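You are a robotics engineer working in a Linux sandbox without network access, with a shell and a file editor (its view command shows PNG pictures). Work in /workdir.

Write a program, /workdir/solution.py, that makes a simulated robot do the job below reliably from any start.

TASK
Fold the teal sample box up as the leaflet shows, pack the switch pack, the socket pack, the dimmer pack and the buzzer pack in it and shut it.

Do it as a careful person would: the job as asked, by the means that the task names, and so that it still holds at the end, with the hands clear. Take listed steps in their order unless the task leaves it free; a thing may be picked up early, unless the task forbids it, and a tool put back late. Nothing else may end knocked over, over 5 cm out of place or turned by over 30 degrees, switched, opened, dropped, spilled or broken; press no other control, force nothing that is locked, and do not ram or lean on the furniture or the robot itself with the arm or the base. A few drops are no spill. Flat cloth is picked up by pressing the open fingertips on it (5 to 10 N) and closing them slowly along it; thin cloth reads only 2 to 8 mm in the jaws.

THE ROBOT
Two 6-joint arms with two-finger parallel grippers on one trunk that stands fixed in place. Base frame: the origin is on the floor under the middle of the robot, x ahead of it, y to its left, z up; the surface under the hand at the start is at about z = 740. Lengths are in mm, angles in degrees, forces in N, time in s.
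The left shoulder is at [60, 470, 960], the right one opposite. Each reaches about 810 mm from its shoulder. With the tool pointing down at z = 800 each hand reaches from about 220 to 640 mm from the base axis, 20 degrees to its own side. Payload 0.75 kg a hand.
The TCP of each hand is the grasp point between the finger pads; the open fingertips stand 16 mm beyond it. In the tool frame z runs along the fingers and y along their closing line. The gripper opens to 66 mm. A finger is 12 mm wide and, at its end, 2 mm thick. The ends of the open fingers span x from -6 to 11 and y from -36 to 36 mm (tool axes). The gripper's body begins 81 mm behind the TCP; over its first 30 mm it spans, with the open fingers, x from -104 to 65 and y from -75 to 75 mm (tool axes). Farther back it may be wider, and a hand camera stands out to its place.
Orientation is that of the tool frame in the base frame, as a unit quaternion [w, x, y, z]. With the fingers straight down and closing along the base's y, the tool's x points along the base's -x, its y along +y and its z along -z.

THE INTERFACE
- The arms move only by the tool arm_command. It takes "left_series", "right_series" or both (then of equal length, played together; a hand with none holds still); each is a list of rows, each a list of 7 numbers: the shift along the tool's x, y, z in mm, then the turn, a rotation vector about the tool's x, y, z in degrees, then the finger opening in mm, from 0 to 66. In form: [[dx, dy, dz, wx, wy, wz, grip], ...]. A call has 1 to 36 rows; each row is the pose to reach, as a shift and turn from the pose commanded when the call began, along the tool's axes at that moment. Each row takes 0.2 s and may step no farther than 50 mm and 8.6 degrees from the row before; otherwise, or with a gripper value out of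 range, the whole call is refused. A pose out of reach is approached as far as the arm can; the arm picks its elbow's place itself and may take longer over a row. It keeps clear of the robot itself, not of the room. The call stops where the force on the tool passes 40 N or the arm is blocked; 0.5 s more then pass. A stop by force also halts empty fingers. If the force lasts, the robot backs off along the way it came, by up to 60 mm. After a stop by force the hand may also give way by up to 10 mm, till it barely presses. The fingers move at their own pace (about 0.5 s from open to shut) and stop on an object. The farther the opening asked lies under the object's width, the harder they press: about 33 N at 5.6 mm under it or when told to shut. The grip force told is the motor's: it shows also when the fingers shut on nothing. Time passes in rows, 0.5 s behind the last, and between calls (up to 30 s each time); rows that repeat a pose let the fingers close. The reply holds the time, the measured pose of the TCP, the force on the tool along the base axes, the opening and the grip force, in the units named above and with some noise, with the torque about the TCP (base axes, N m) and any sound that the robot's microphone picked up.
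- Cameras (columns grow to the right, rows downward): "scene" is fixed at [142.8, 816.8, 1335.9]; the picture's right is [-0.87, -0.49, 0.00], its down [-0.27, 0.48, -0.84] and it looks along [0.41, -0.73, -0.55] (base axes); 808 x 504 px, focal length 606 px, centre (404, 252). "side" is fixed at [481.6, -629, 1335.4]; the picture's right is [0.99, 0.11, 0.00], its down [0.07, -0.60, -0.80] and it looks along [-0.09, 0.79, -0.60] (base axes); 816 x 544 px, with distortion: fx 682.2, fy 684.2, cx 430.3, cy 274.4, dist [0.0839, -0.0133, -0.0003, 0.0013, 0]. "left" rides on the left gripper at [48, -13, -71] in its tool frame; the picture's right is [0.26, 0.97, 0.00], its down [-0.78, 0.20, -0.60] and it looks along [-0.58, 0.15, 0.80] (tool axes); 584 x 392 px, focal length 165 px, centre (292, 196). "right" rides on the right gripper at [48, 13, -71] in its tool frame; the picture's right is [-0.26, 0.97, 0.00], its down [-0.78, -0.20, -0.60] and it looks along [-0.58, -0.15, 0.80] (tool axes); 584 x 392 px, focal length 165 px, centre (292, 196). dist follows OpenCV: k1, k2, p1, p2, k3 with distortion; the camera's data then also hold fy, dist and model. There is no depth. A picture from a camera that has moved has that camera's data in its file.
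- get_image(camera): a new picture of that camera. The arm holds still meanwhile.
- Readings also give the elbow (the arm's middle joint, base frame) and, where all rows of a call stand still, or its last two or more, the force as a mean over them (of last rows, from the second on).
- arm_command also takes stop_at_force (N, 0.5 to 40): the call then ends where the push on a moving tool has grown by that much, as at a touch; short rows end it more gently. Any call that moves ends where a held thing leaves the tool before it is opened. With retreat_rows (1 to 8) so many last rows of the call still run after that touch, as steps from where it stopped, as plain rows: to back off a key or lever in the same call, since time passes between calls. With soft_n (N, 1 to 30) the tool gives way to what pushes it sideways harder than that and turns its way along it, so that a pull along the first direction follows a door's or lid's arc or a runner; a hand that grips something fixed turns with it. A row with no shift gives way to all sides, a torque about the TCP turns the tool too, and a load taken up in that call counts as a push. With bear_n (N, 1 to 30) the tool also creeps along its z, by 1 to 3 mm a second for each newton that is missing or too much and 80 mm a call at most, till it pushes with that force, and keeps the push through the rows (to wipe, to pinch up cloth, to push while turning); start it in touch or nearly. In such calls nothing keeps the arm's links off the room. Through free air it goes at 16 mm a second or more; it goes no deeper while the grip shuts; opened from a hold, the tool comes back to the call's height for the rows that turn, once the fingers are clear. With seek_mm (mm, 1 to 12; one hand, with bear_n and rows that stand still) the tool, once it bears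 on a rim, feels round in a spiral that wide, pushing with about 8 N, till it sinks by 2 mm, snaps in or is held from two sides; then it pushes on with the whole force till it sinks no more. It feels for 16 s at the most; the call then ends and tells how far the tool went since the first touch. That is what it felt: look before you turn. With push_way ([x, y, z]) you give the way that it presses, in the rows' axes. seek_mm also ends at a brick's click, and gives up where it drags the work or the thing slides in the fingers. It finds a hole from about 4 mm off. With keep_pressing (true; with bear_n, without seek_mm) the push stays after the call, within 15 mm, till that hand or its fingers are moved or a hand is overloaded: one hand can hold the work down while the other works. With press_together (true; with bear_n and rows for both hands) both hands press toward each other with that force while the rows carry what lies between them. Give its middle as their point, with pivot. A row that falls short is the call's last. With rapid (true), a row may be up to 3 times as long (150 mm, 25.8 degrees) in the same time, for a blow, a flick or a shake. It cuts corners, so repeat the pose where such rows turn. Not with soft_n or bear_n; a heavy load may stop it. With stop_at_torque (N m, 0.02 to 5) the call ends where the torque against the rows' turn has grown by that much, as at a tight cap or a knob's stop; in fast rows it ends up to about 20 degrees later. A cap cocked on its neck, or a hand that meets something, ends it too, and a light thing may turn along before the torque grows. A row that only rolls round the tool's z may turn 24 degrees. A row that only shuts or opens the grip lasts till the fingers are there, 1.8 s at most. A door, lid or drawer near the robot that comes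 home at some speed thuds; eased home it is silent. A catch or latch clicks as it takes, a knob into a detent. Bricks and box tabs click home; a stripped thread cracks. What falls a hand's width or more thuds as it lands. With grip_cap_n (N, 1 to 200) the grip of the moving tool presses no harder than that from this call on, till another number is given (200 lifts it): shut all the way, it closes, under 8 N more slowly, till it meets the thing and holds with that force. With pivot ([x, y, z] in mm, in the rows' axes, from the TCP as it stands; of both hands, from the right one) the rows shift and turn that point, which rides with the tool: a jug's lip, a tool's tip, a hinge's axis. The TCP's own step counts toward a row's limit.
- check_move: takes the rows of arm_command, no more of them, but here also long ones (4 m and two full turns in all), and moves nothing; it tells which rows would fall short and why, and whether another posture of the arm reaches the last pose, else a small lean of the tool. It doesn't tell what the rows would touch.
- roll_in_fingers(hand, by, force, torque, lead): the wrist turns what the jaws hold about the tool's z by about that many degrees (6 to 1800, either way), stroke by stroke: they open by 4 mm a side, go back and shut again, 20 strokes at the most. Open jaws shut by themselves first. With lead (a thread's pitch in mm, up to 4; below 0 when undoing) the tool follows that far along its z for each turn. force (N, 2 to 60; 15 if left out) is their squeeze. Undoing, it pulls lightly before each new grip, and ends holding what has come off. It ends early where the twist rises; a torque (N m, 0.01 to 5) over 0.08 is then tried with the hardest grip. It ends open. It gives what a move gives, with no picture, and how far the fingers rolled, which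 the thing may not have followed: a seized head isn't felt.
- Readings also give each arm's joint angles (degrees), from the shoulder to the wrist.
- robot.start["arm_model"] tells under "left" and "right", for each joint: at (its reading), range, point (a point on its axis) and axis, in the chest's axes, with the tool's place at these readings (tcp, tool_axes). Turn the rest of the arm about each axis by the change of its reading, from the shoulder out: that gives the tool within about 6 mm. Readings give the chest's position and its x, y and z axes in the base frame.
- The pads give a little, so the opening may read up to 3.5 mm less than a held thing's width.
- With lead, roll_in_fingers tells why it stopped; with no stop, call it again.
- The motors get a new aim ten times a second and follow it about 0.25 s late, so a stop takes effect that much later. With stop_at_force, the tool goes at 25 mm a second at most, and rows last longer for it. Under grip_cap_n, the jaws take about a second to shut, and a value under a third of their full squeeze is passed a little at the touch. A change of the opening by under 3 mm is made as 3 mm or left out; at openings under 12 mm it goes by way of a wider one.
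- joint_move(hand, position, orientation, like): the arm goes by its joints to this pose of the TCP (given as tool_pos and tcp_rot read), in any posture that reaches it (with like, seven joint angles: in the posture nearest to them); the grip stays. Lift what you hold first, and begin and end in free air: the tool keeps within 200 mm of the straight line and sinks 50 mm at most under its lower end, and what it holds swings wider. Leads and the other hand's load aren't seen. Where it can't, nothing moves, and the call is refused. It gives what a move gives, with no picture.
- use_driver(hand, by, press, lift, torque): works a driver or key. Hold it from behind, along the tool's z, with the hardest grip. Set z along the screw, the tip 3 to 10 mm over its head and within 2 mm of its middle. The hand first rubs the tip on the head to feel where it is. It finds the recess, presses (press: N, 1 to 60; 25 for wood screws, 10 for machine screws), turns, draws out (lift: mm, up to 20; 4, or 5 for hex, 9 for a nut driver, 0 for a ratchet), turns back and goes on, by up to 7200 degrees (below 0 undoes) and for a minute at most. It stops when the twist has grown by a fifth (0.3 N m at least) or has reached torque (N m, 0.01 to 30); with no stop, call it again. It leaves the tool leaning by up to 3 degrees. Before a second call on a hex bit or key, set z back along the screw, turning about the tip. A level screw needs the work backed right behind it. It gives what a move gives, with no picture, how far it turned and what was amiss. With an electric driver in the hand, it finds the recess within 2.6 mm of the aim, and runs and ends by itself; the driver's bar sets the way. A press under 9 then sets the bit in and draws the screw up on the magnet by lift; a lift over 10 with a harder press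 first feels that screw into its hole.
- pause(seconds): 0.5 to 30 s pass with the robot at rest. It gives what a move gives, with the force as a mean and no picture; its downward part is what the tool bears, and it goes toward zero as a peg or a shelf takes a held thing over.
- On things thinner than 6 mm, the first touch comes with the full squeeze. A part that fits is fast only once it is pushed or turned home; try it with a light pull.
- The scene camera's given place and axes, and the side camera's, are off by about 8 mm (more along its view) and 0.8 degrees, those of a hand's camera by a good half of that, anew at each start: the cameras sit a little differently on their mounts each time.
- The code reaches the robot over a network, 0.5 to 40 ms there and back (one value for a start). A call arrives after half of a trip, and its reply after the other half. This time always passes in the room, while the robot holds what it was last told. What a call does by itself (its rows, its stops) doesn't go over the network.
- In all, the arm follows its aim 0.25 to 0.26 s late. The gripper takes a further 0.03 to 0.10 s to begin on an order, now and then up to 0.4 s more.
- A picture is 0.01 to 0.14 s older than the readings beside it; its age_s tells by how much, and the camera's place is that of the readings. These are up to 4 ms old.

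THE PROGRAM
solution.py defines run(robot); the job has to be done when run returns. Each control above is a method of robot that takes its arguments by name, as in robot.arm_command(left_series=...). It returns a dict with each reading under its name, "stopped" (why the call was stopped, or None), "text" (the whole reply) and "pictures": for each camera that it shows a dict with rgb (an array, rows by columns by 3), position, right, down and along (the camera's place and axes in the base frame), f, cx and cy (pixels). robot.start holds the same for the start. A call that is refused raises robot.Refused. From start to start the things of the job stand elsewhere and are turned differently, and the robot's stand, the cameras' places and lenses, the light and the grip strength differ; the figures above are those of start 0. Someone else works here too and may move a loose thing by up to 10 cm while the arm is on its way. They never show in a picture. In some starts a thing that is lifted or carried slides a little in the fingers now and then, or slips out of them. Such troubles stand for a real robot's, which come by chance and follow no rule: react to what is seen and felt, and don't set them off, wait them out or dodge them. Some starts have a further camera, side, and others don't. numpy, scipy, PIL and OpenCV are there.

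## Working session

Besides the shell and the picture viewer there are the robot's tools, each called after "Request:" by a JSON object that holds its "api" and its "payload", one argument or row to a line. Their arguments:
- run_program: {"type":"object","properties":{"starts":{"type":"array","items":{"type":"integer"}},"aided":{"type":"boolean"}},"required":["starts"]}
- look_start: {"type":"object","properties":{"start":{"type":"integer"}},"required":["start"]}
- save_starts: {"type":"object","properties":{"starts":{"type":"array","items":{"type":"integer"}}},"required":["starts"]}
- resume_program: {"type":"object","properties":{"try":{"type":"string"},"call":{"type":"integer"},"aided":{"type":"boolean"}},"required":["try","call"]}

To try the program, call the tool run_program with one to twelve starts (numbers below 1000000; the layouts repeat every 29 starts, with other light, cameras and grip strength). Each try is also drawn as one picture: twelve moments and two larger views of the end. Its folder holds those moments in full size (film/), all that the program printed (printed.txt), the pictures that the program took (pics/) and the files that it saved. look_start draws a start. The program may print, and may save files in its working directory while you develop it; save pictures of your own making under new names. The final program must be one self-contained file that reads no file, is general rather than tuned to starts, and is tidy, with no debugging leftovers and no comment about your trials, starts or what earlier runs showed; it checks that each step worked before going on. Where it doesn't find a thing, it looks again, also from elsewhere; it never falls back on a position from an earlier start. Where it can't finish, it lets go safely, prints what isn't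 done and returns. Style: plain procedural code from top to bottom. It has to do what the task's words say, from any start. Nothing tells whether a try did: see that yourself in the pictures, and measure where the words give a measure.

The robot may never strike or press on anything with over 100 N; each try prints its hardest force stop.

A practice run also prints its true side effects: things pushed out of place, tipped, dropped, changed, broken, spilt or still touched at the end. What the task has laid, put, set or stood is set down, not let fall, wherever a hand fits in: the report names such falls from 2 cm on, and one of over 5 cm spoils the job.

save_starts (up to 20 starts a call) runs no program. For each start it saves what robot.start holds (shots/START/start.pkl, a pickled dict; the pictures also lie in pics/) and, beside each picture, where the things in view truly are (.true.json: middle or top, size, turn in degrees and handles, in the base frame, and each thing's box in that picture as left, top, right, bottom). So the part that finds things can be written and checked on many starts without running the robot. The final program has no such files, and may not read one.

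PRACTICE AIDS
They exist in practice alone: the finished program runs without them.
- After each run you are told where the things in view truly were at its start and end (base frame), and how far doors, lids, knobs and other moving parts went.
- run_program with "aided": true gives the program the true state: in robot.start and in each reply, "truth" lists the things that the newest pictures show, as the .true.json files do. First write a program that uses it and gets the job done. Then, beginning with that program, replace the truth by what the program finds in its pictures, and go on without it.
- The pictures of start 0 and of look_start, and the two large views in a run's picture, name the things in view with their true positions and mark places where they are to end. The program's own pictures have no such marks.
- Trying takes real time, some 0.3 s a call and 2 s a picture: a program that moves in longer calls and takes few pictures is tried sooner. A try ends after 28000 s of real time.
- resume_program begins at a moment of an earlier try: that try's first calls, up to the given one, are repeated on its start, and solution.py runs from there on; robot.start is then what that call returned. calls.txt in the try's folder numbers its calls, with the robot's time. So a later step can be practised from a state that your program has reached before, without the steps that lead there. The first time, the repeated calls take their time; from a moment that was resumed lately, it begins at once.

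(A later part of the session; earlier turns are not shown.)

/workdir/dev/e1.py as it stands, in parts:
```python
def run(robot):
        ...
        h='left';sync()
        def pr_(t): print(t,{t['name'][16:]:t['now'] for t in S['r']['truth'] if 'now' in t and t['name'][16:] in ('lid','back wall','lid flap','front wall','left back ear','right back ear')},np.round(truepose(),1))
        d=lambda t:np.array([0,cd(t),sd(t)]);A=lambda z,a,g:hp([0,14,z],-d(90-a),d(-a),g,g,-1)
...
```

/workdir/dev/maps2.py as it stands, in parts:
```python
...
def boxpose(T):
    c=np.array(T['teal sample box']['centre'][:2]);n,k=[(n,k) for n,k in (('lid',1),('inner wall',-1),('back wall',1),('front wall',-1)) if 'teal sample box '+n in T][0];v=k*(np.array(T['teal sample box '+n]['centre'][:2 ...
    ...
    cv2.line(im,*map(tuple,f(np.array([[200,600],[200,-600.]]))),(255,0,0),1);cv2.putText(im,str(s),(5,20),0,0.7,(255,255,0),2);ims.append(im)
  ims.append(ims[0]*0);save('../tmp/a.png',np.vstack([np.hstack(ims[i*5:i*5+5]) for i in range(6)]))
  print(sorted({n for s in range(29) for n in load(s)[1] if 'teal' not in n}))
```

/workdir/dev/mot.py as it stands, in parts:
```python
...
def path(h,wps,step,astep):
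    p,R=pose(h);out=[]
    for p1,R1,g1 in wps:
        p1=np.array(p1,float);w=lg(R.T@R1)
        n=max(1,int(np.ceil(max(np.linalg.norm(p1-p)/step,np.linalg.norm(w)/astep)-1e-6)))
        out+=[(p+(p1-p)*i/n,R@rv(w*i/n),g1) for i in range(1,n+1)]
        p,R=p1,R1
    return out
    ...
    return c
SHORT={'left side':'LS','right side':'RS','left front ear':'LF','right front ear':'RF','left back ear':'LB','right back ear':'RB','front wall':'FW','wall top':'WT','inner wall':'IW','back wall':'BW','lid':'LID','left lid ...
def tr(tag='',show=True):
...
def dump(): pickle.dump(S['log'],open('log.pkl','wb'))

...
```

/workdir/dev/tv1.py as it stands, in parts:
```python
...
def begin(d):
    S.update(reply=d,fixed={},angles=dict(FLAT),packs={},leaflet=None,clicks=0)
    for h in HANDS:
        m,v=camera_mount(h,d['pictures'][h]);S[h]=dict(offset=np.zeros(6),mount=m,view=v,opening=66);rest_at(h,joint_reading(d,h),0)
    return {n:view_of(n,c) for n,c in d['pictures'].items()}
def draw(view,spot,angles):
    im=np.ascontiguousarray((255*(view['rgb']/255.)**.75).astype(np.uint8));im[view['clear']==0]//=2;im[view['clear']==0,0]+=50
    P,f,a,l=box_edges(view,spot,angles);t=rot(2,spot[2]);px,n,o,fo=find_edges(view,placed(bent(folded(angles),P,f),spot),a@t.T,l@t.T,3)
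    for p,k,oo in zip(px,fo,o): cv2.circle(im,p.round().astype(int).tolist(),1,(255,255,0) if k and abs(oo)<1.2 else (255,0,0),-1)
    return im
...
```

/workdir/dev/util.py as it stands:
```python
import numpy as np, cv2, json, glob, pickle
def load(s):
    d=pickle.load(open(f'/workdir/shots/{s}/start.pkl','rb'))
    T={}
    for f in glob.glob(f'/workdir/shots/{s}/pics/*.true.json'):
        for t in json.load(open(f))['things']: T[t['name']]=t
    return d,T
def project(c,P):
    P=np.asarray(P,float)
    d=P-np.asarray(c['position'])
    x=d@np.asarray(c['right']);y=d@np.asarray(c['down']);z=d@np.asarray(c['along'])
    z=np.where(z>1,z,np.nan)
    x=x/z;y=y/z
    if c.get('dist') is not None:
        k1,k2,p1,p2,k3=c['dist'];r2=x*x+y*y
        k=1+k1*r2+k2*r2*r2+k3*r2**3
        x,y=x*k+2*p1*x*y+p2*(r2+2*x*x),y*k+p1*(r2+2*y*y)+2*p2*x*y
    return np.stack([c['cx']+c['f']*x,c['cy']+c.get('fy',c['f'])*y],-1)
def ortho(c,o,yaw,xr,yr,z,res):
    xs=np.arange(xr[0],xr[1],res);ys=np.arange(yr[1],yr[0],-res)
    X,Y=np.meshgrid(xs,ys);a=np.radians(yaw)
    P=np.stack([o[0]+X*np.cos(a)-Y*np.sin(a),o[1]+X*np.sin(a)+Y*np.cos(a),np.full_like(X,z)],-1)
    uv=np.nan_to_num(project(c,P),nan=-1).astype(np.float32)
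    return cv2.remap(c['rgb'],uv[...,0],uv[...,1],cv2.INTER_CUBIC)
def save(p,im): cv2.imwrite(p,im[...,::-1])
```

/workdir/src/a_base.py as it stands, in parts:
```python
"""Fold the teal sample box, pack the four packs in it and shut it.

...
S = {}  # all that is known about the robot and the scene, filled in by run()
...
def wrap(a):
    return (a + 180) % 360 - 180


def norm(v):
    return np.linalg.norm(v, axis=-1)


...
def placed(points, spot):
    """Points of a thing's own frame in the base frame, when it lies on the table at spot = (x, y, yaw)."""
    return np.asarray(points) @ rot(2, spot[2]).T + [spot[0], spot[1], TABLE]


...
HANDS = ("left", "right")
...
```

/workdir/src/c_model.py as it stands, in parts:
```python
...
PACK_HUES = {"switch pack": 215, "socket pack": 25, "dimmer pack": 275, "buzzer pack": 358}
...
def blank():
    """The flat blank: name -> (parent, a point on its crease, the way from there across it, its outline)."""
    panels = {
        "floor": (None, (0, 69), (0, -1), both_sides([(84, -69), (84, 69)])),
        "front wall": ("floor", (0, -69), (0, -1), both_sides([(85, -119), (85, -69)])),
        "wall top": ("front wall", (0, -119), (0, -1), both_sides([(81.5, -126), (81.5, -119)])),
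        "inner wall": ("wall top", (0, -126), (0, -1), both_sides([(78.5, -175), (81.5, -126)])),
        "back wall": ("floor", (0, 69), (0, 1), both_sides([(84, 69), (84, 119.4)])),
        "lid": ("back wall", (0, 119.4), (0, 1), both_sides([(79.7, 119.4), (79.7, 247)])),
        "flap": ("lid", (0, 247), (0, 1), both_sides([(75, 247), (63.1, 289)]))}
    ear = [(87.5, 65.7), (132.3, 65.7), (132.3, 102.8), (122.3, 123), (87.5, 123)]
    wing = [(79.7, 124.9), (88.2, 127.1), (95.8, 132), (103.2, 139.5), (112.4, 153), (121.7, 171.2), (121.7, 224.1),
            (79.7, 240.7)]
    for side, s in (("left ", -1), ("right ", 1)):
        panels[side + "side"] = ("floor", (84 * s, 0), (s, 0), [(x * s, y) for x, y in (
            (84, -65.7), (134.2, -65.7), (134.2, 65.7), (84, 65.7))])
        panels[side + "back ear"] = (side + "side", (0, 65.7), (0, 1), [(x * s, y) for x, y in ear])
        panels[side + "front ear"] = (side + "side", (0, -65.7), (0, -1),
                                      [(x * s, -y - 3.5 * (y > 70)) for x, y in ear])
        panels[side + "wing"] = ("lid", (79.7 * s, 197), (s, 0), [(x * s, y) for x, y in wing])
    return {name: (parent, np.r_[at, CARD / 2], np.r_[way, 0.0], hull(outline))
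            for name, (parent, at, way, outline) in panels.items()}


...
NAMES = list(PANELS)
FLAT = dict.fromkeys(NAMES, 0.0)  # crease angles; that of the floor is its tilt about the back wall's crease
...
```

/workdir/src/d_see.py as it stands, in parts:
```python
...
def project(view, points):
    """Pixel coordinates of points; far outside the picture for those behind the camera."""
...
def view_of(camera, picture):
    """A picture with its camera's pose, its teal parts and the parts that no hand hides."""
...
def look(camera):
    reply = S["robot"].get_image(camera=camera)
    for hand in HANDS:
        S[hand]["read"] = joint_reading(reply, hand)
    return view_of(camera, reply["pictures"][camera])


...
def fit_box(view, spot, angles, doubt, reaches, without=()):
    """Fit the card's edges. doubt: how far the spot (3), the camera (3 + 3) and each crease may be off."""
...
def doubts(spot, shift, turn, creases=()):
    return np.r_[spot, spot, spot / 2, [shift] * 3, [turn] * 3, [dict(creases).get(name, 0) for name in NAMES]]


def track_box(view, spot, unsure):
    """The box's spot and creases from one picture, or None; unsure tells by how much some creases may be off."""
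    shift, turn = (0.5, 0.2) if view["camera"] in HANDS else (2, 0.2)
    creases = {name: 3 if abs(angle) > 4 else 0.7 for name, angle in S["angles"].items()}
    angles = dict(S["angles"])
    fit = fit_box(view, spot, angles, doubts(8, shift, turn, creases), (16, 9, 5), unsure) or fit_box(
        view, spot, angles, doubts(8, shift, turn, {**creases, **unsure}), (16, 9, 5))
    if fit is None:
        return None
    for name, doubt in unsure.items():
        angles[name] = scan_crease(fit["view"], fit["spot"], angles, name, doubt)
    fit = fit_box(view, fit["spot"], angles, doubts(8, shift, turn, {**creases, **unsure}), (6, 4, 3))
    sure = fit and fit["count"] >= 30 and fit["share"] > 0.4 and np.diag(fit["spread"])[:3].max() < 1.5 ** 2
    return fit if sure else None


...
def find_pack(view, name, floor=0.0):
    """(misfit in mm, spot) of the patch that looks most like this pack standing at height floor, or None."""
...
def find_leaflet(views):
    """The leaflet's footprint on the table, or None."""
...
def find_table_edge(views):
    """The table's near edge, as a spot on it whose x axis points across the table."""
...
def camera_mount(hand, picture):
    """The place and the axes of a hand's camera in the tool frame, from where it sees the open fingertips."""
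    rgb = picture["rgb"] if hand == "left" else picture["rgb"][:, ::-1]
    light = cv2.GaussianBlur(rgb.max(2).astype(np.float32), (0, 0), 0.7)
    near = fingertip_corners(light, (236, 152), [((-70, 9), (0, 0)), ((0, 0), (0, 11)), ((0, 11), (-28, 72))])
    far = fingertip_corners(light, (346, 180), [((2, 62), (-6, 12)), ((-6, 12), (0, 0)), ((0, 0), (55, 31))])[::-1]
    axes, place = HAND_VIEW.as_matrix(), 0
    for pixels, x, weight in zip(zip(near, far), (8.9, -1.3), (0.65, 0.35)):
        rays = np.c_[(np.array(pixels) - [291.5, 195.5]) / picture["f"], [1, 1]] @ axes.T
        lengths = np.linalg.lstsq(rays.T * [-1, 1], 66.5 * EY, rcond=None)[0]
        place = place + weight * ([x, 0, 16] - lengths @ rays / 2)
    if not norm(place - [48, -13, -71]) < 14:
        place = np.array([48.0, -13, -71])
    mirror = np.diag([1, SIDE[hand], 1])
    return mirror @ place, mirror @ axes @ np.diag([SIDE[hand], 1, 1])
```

```bash
cd /workdir/dev; sed -i 's/\[48, -13, -71\]) < 14/[48, -13, -71]) < 20/' ../src/d_see.py; cat > tv2.py <<'E'
from tv1 import *
import pickle,glob
def tangles(truth):
    T={t['name'].replace('teal sample box','').strip().replace('lid wing','wing').replace('lid flap','flap'):t for t in truth}
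    return {n:T[n]['now'] if n in T else 0. for n in NAMES},T
ims=[]
for f in sorted(glob.glob('../runs/0[2-4]*/log.pkl')):
  for i,l in enumerate(pickle.load(open(f,'rb'))):
    if l['cam'] not in HANDS or not l['truth']: continue
    S.update(reply=l['r'],fixed={})
    for h in HANDS: c=l['st'][h];S[h]=dict(read=c['qm'],offset=c['off'],mount=c['m'],view=c['Rm'])
    A,T=tangles(l['truth'])
    if '' not in T: continue
    spot=np.r_[T['']['centre'][:2],T['']['yaw']]+[3,-3,2];v=view_of(l['cam'],l['pic'])
    uns={n:8 for n in NAMES if 15<A[n]<86 and n not in('wall top',)}
    S['angles']={n:A[n]+(7*(-1)**k if n in uns else 0) for k,n in enumerate(NAMES)};t=time.time()
    r=track_box(v,spot,uns)
    print(f[8:11],i,r and (r['spot']-spot+[3,-3,2],int(r['count']),round(float(r['share']),2),{n:(round(A[n]),round(r['angles'][n]-A[n]),int(r['seen'][n])) for n in uns}),round(time.time()-t,1))
    ims.append(draw(r['view'],r['spot'],r['angles']) if r else draw(v,spot-[3,-3,2],A))
ims=ims[2:6]+ims[-8:]
cv2.imwrite('../tmp/a.png',np.vstack([np.hstack(ims[i:i+3]) for i in range(0,12,3)])[...,::-1])
E
python3 tv2.py
```

```text
020 0 (array([ 1. , -0.4,  0.6]), 85, 0.98, {}) 0.1
020 1 (array([-0.1,  0.8,  0.6]), 76, 0.88, {'left side': (57, 0, 13)}) 0.3
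025 1 (array([ 2.1, -1.5, -0.3]), 148, 0.95, {}) 0.0
027 0 None 0.2
029 0 (array([ 0.7, -0.9,  0.6]), 98, 0.96, {'left side': (81, 1, 0), 'left back ear': (79, 2, 8), 'left front ear': (79, 0, 9), 'right side': (76, 1, 13), 'right back ear': (78, 8, 0), 'right front ear': (66, -1, 19)}) 0.8
030 2 None 0.9
032 1 (array([ 2.6, -0. , -0. ]), 92, 0.97, {'left side': (82, -7, 0), 'left back ear': (79, 7, 1), 'left front ear': (79, 0, 7), 'right side': (75, 0, 2), 'right back ear': (78, 1, 10), 'right front ear': (75, -1, 19)}) 0.7
033 1 None 0.3
034 0 (array([ 2.8, -2. ,  0.3]), 81, 0.75, {'inner wall': (40, -9, 1), 'left back ear': (78, -4, 1), 'right back ear': (77, -1, 9)}) 0.4
035 0 (array([ 2.5, -2. ,  0.2]), 80, 0.74, {'inner wall': (75, -2, 1), 'left back ear': (78, 8, 0), 'right back ear': (77, -1, 6)}) 0.4
036 0 (array([ 2.6, -2. ,  0.5]), 74, 0.66, {'inner wall': (74, -6, 2), 'left back ear': (78, 8, 0), 'right back ear': (77, 8, 0)}) 0.4
038 0 (array([ 2.2, -2.1,  0.9]), 82, 0.72, {'front wall': (79, -1, 4), 'inner wall': (65, 2, 25), 'left back ear': (78, 8, 0), 'right back ear': (77, -1, 6)}) 0.5
039 0 (array([ 2.1, -1.4, -0.1]), 49, 0.58, {'left back ear': (78, 6, 0), 'right back ear': (77, 8, 0)}) 0.3
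040 0 (array([ 1.7, -1.5, -0.1]), 88, 0.93, {'left back ear': (78, 2, 11), 'right back ear': (77, 2, 1)}) 0.2
041 2 None 0.4
044 2 None 0.2
045 2 None 0.4
046 2 None 0.0
```

View /workdir/tmp/a.png

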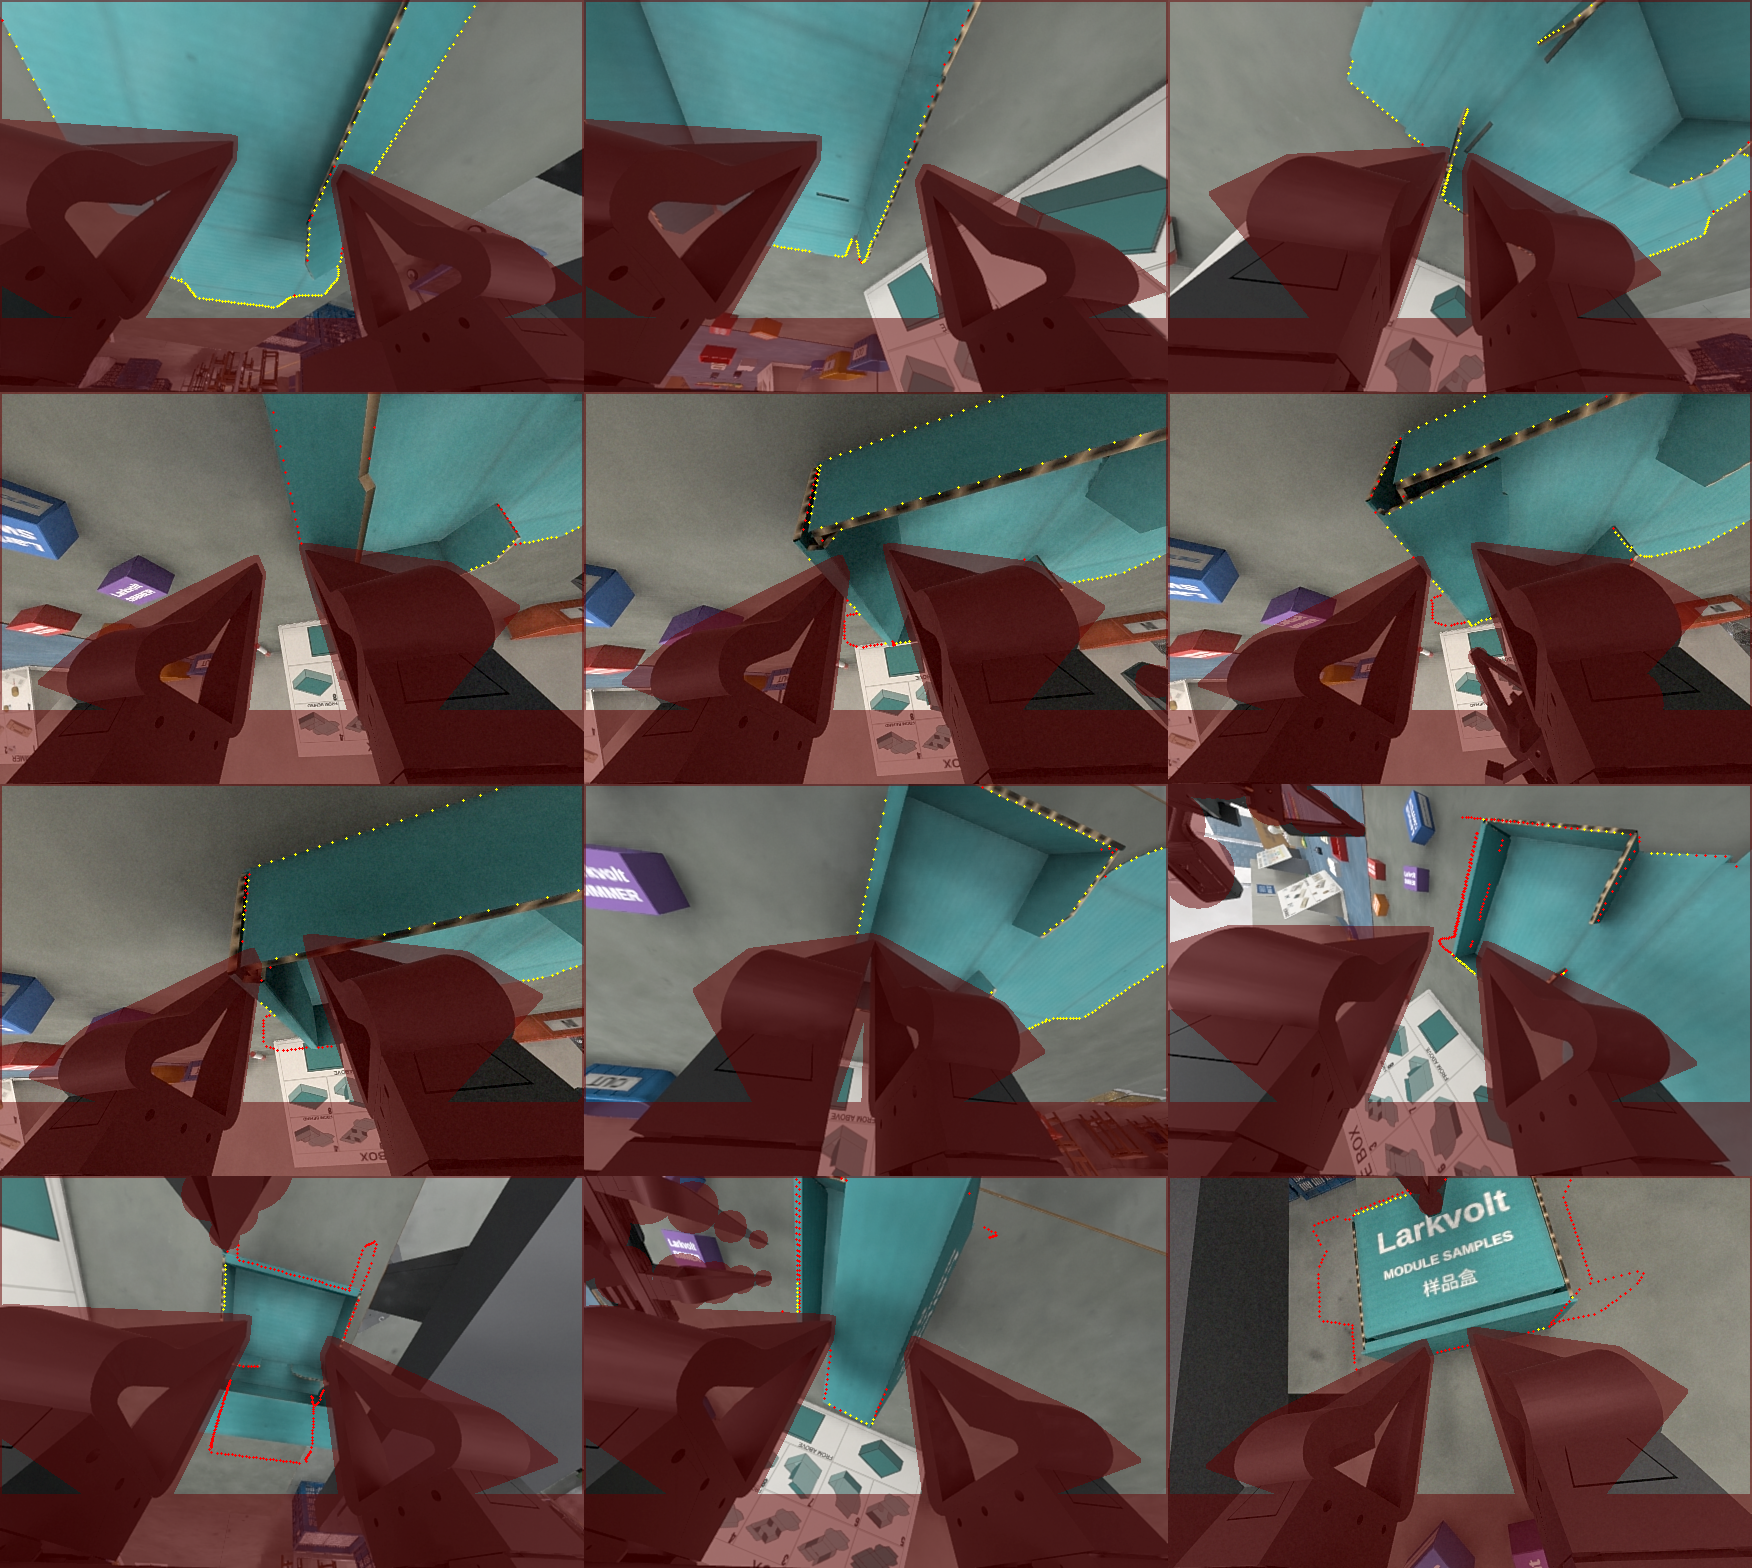

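```bash
cd /workdir/dev; sed -i 's/fit\["share"\] > 0.4 and np.diag(fit\["spread"\])\[:3\].max() < 1.5 \*\* 2/fit["share"] > 0.5 and np.diag(fit["spread"])[:3].max() < 4 ** 2/' ../src/d_see.py; cat > tv3.py <<'E'
from tv1 import *
import pickle
from util import ortho
ims=[];out={}
for s in range(29):
    d,T=load(s);t=time.time();V=begin(d);S['box']=tb=maps2.boxpose(T);W=[]
    for n,v in V.items():
        f=fit_box(v,tb,FLAT,doubts(0,10,3),(30,24,16,10,5,3,3))
        if f and f['count']>60 and f['share']>.55: W.append(f['view'])
    row=[]
    for p in PACK_HUES:
        fs=[(v['camera'],find_pack(v,p)) for v in W]
        S['packs'][p]=np.r_[T[p]['centre'][:2],T[p]['yaw']]
        row.append(' '.join(f"{c[:2]}{norm(f[1][:2]-T[p]['centre'][:2]):.0f}/{abs((f[1][2]-T[p]['yaw']+90)%180-90):.0f}" for c,f in fs if f))
    W=[v for v in W if v['camera']!='side' or s%2]
    t1=time.time();L=find_leaflet(W);t2=time.time();E=find_table_edge(W);out[s]=(tb,dict(S['packs']),L,E)
    print(s,' | '.join(row),round(t1-t,1),round(t2-t1,1),round(time.time()-t2,1))
    res=3.;A=[ortho(d['pictures'][c],(0,0),-90,(-620,460),(100,850),740,res) for c in ('scene','side')]
    g=[a.astype(int).max(2) for a in A];im=np.where((g[0]>=g[-1])[...,None],A[0],A[-1]).copy();im=np.clip(im*1.3,0,255).astype(np.uint8)
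    f=lambda P:np.c_[(620-P[:,1])/res,(850-P[:,0])/res].round().astype(np.int32)
    if L is not None: cv2.polylines(im,[f(L)],True,(255,0,255),1)
    cv2.polylines(im,[f(placed([[0,-300,0],[0,300,0]],E))],False,(255,255,0),1);cv2.putText(im,str(s),(5,20),0,0.7,(255,255,0),2);ims.append(im)
pickle.dump(out,open('../tmp/layouts.pkl','wb'))
ims.append(ims[0]*0);cv2.imwrite('../tmp/a.png',np.vstack([np.hstack(ims[i*5:i*5+5]) for i in range(6)])[...,::-1])
E
python3 tv3.py
```

```text
0 si3/1 | sc8/3 ri4/0 le4/2 si3/0 | sc13/7 si3/0 | sc9/5 si3/1 0.7 0.3 0.1
1 sc3/1 si7/2 | sc2/1 le3/1 si9/2 |  | sc3/0 si7/2 0.5 0.4 0.1
2 ri4/1 | sc6/1 ri3/0 le4/3 si6/1 |  | si6/0 0.6 0.3 0.1
3 sc4/0 ri3/1 si4/1 | sc4/1 si3/0 |  | sc5/1 si2/0 0.6 0.5 0.1
4 si4/1 | sc8/1 |  | sc13/4 ri3/1 le2/3 0.6 0.3 0.1
5 sc7/2 | sc8/3 le5/3 si8/0 |  | sc8/4 0.8 0.3 0.1
6 sc2/0 le4/0 si4/1 | si2/1 | sc2/0 | ri3/1 si3/1 0.6 0.3 0.1
7 si8/1 | ri6/1 si8/2 |  | ri5/2 0.8 0.5 0.1
8 ri4/1 le2/1 si4/0 | ri4/1 si4/1 | si4/0 | si3/0 0.6 0.4 0.1
9 ri1/1 le1/1 si3/1 | sc8/2 ri3/1 si2/0 |  | sc12/6 ri3/1 si3/0 0.6 0.5 0.1
10 sc9/2 ri3/1 le4/3 si5/1 | sc10/2 ri3/1 si4/1 |  | si4/1 0.6 0.3 0.2
11  |  |  | sc6/2 si3/0 1.1 0.6 0.1
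12 sc6/1 ri4/0 le4/1 si5/0 | sc7/2 ri4/2 le3/3 si5/2 |  | sc5/1 0.6 0.3 0.1
13 le3/1 | sc4/1 | sc4/1 | sc3/1 0.5 0.2 0.1
14 ri3/0 le4/1 si2/0 | sc8/2 ri3/2 si3/0 |  | si3/1 0.6 0.4 0.1
15 ri4/1 | ri3/1 le3/1 si8/2 |  | sc5/0 si7/1 0.7 0.5 0.1
16 sc7/0 si4/0 | sc10/0 si4/0 |  | sc9/1 si4/1 0.8 0.3 0.1
17 ri4/2 si5/0 | si5/1 |  | si5/0 0.6 0.5 0.2
18 si3/2 | sc9/0 le3/1 si3/1 | si4/1 | si3/0 0.6 0.3 0.1
19 sc2/0 ri5/0 si8/3 | sc3/1 ri4/1 le5/6 | sc3/5 | sc2/0 ri4/0 le5/3 0.6 0.5 0.1
20 sc8/2 si9/2 | sc9/2 le4/2 si10/1 |  | sc11/4 si11/2 0.9 0.2 0.1
21 sc7/2 ri5/3 si9/1 | sc6/1 ri4/1 si10/4 |  | sc5/1 si9/0 0.6 0.6 0.2
22 sc10/8 si5/2 | sc8/0 ri4/1 le5/3 si6/1 |  | sc10/0 ri6/1 si5/0 1.0 0.3 0.1
23 sc8/0 le3/1 si5/1 | si4/1 |  | si4/1 0.5 0.3 0.1
24 sc5/3 ri5/3 | ri5/6 |  | sc2/1 ri6/1 0.7 0.4 0.1
25 sc4/2 si2/0 | sc5/0 le3/1 si2/2 |  | sc5/1 si4/0 0.6 0.4 0.1
26 ri4/0 le3/2 si5/1 | sc8/0 |  | sc7/1 ri4/1 0.6 0.3 0.1
27 sc9/4 ri3/1 le4/0 | sc10/1 ri5/3 si4/1 |  | sc8/1 0.6 0.4 0.1
28 sc5/1 ri5/2 si5/0 | sc6/0 ri3/1 si6/0 | sc5/1 | sc5/1 le4/1 si5/1 0.6 0.4 0.1
```

View /workdir/tmp/a.png

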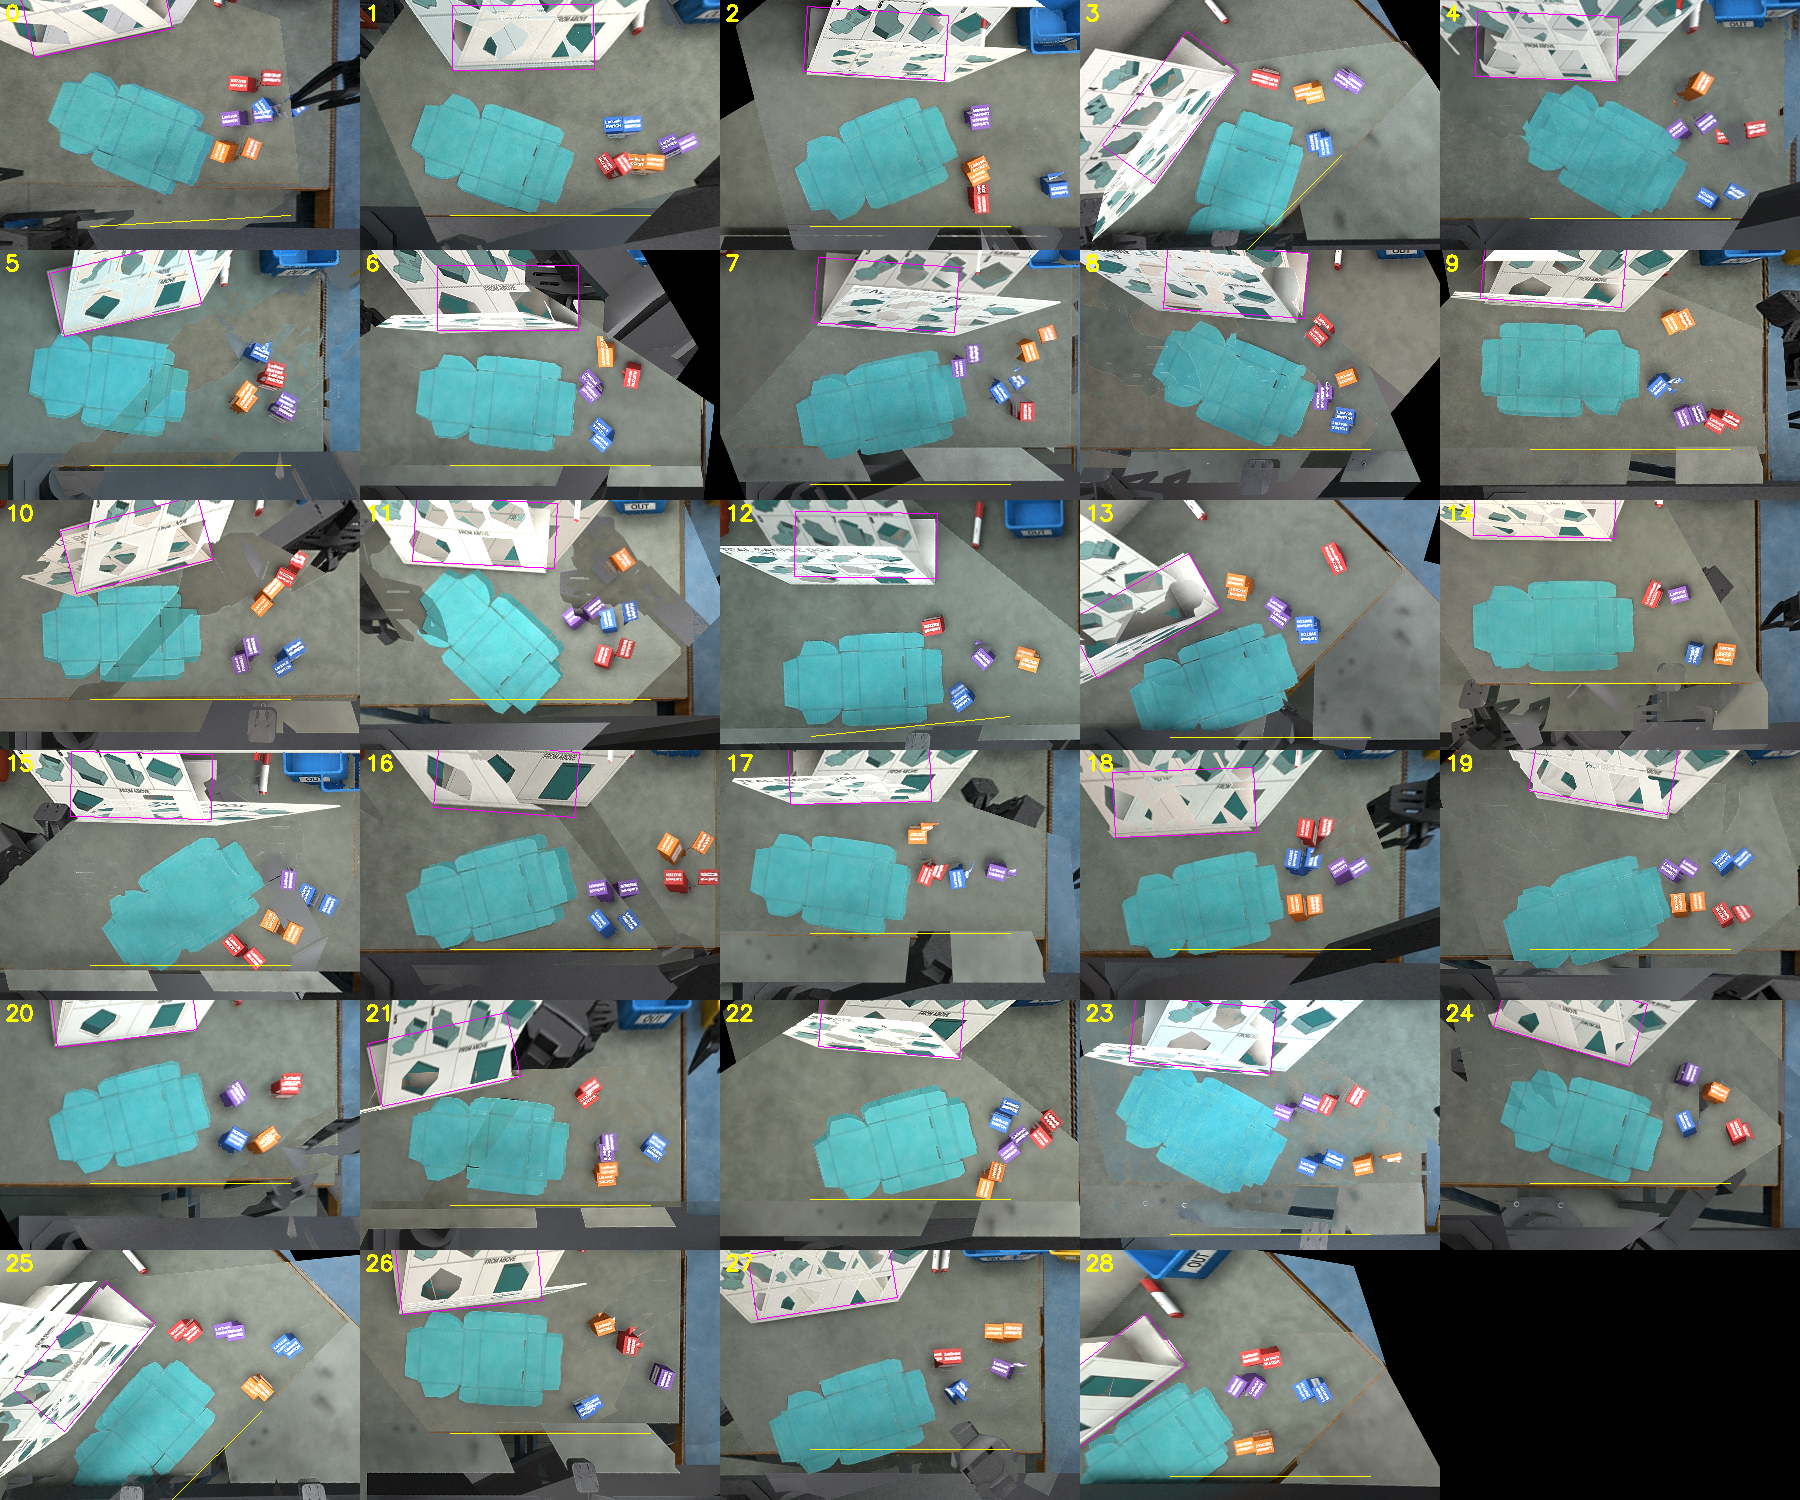

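```bash
cd /workdir/dev; cat > /tmp/t.py <<'E'
import sys;sys.path.insert(0,'/workdir/dev')
from tv1 import *
ims=[];H={p:[] for p in PACK_HUES}
for s in (0,1,4,8,11,16,23,27):
    d,T=load(s);V=begin(d);row=[]
    for cam in ('scene','right'):
      for p in PACK_HUES:
        v=V[cam];u=project(v,np.array(T[p]['centre'],float));c=cv2.getRectSubPix(v['rgb'],(56,56),tuple(map(float,u)));row.append(cv2.resize(c,None,fx=2.5,fy=2.5,interpolation=cv2.INTER_NEAREST))
        h=cv2.cvtColor(c.astype(np.float32),cv2.COLOR_RGB2HSV).reshape(-1,3);k=(np.abs(wrap(h[:,0]-PACK_HUES[p]))<28)&(h[:,1]>.3)&(h[:,2]>40)
        if k.sum()>50: H[p].append([np.median(wrap(h[k,0]-PACK_HUES[p])),*np.median(h[k,1:],0)*[100,1]])
    ims.append(np.hstack(row))
for p in H: print(p,np.percentile(H[p],[0,50,100],axis=0).round().tolist())
a=np.vstack(ims);b=np.vstack([cv2.resize(load(s)[0]['pictures']['right']['rgb'][:187],None,fx=1,fy=1) for s in (0,5,6,13,23,28)])[:1120]
cv2.imwrite('../tmp/a.png',np.hstack([a,b])[...,::-1])
E
python3 /tmp/t.py
```

```text
switch pack [[2.0, 52.0, 67.0], [4.0, 60.0, 151.0], [7.0, 68.0, 192.0]]
socket pack [[-3.0, 51.0, 81.0], [-1.0, 61.0, 171.0], [2.0, 70.0, 238.0]]
dimmer pack [[-21.0, 34.0, 77.0], [-9.0, 44.0, 144.0], [2.0, 49.0, 181.0]]
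buzzer pack [[1.0, 51.0, 71.0], [3.0, 62.0, 154.0], [6.0, 69.0, 201.0]]
```

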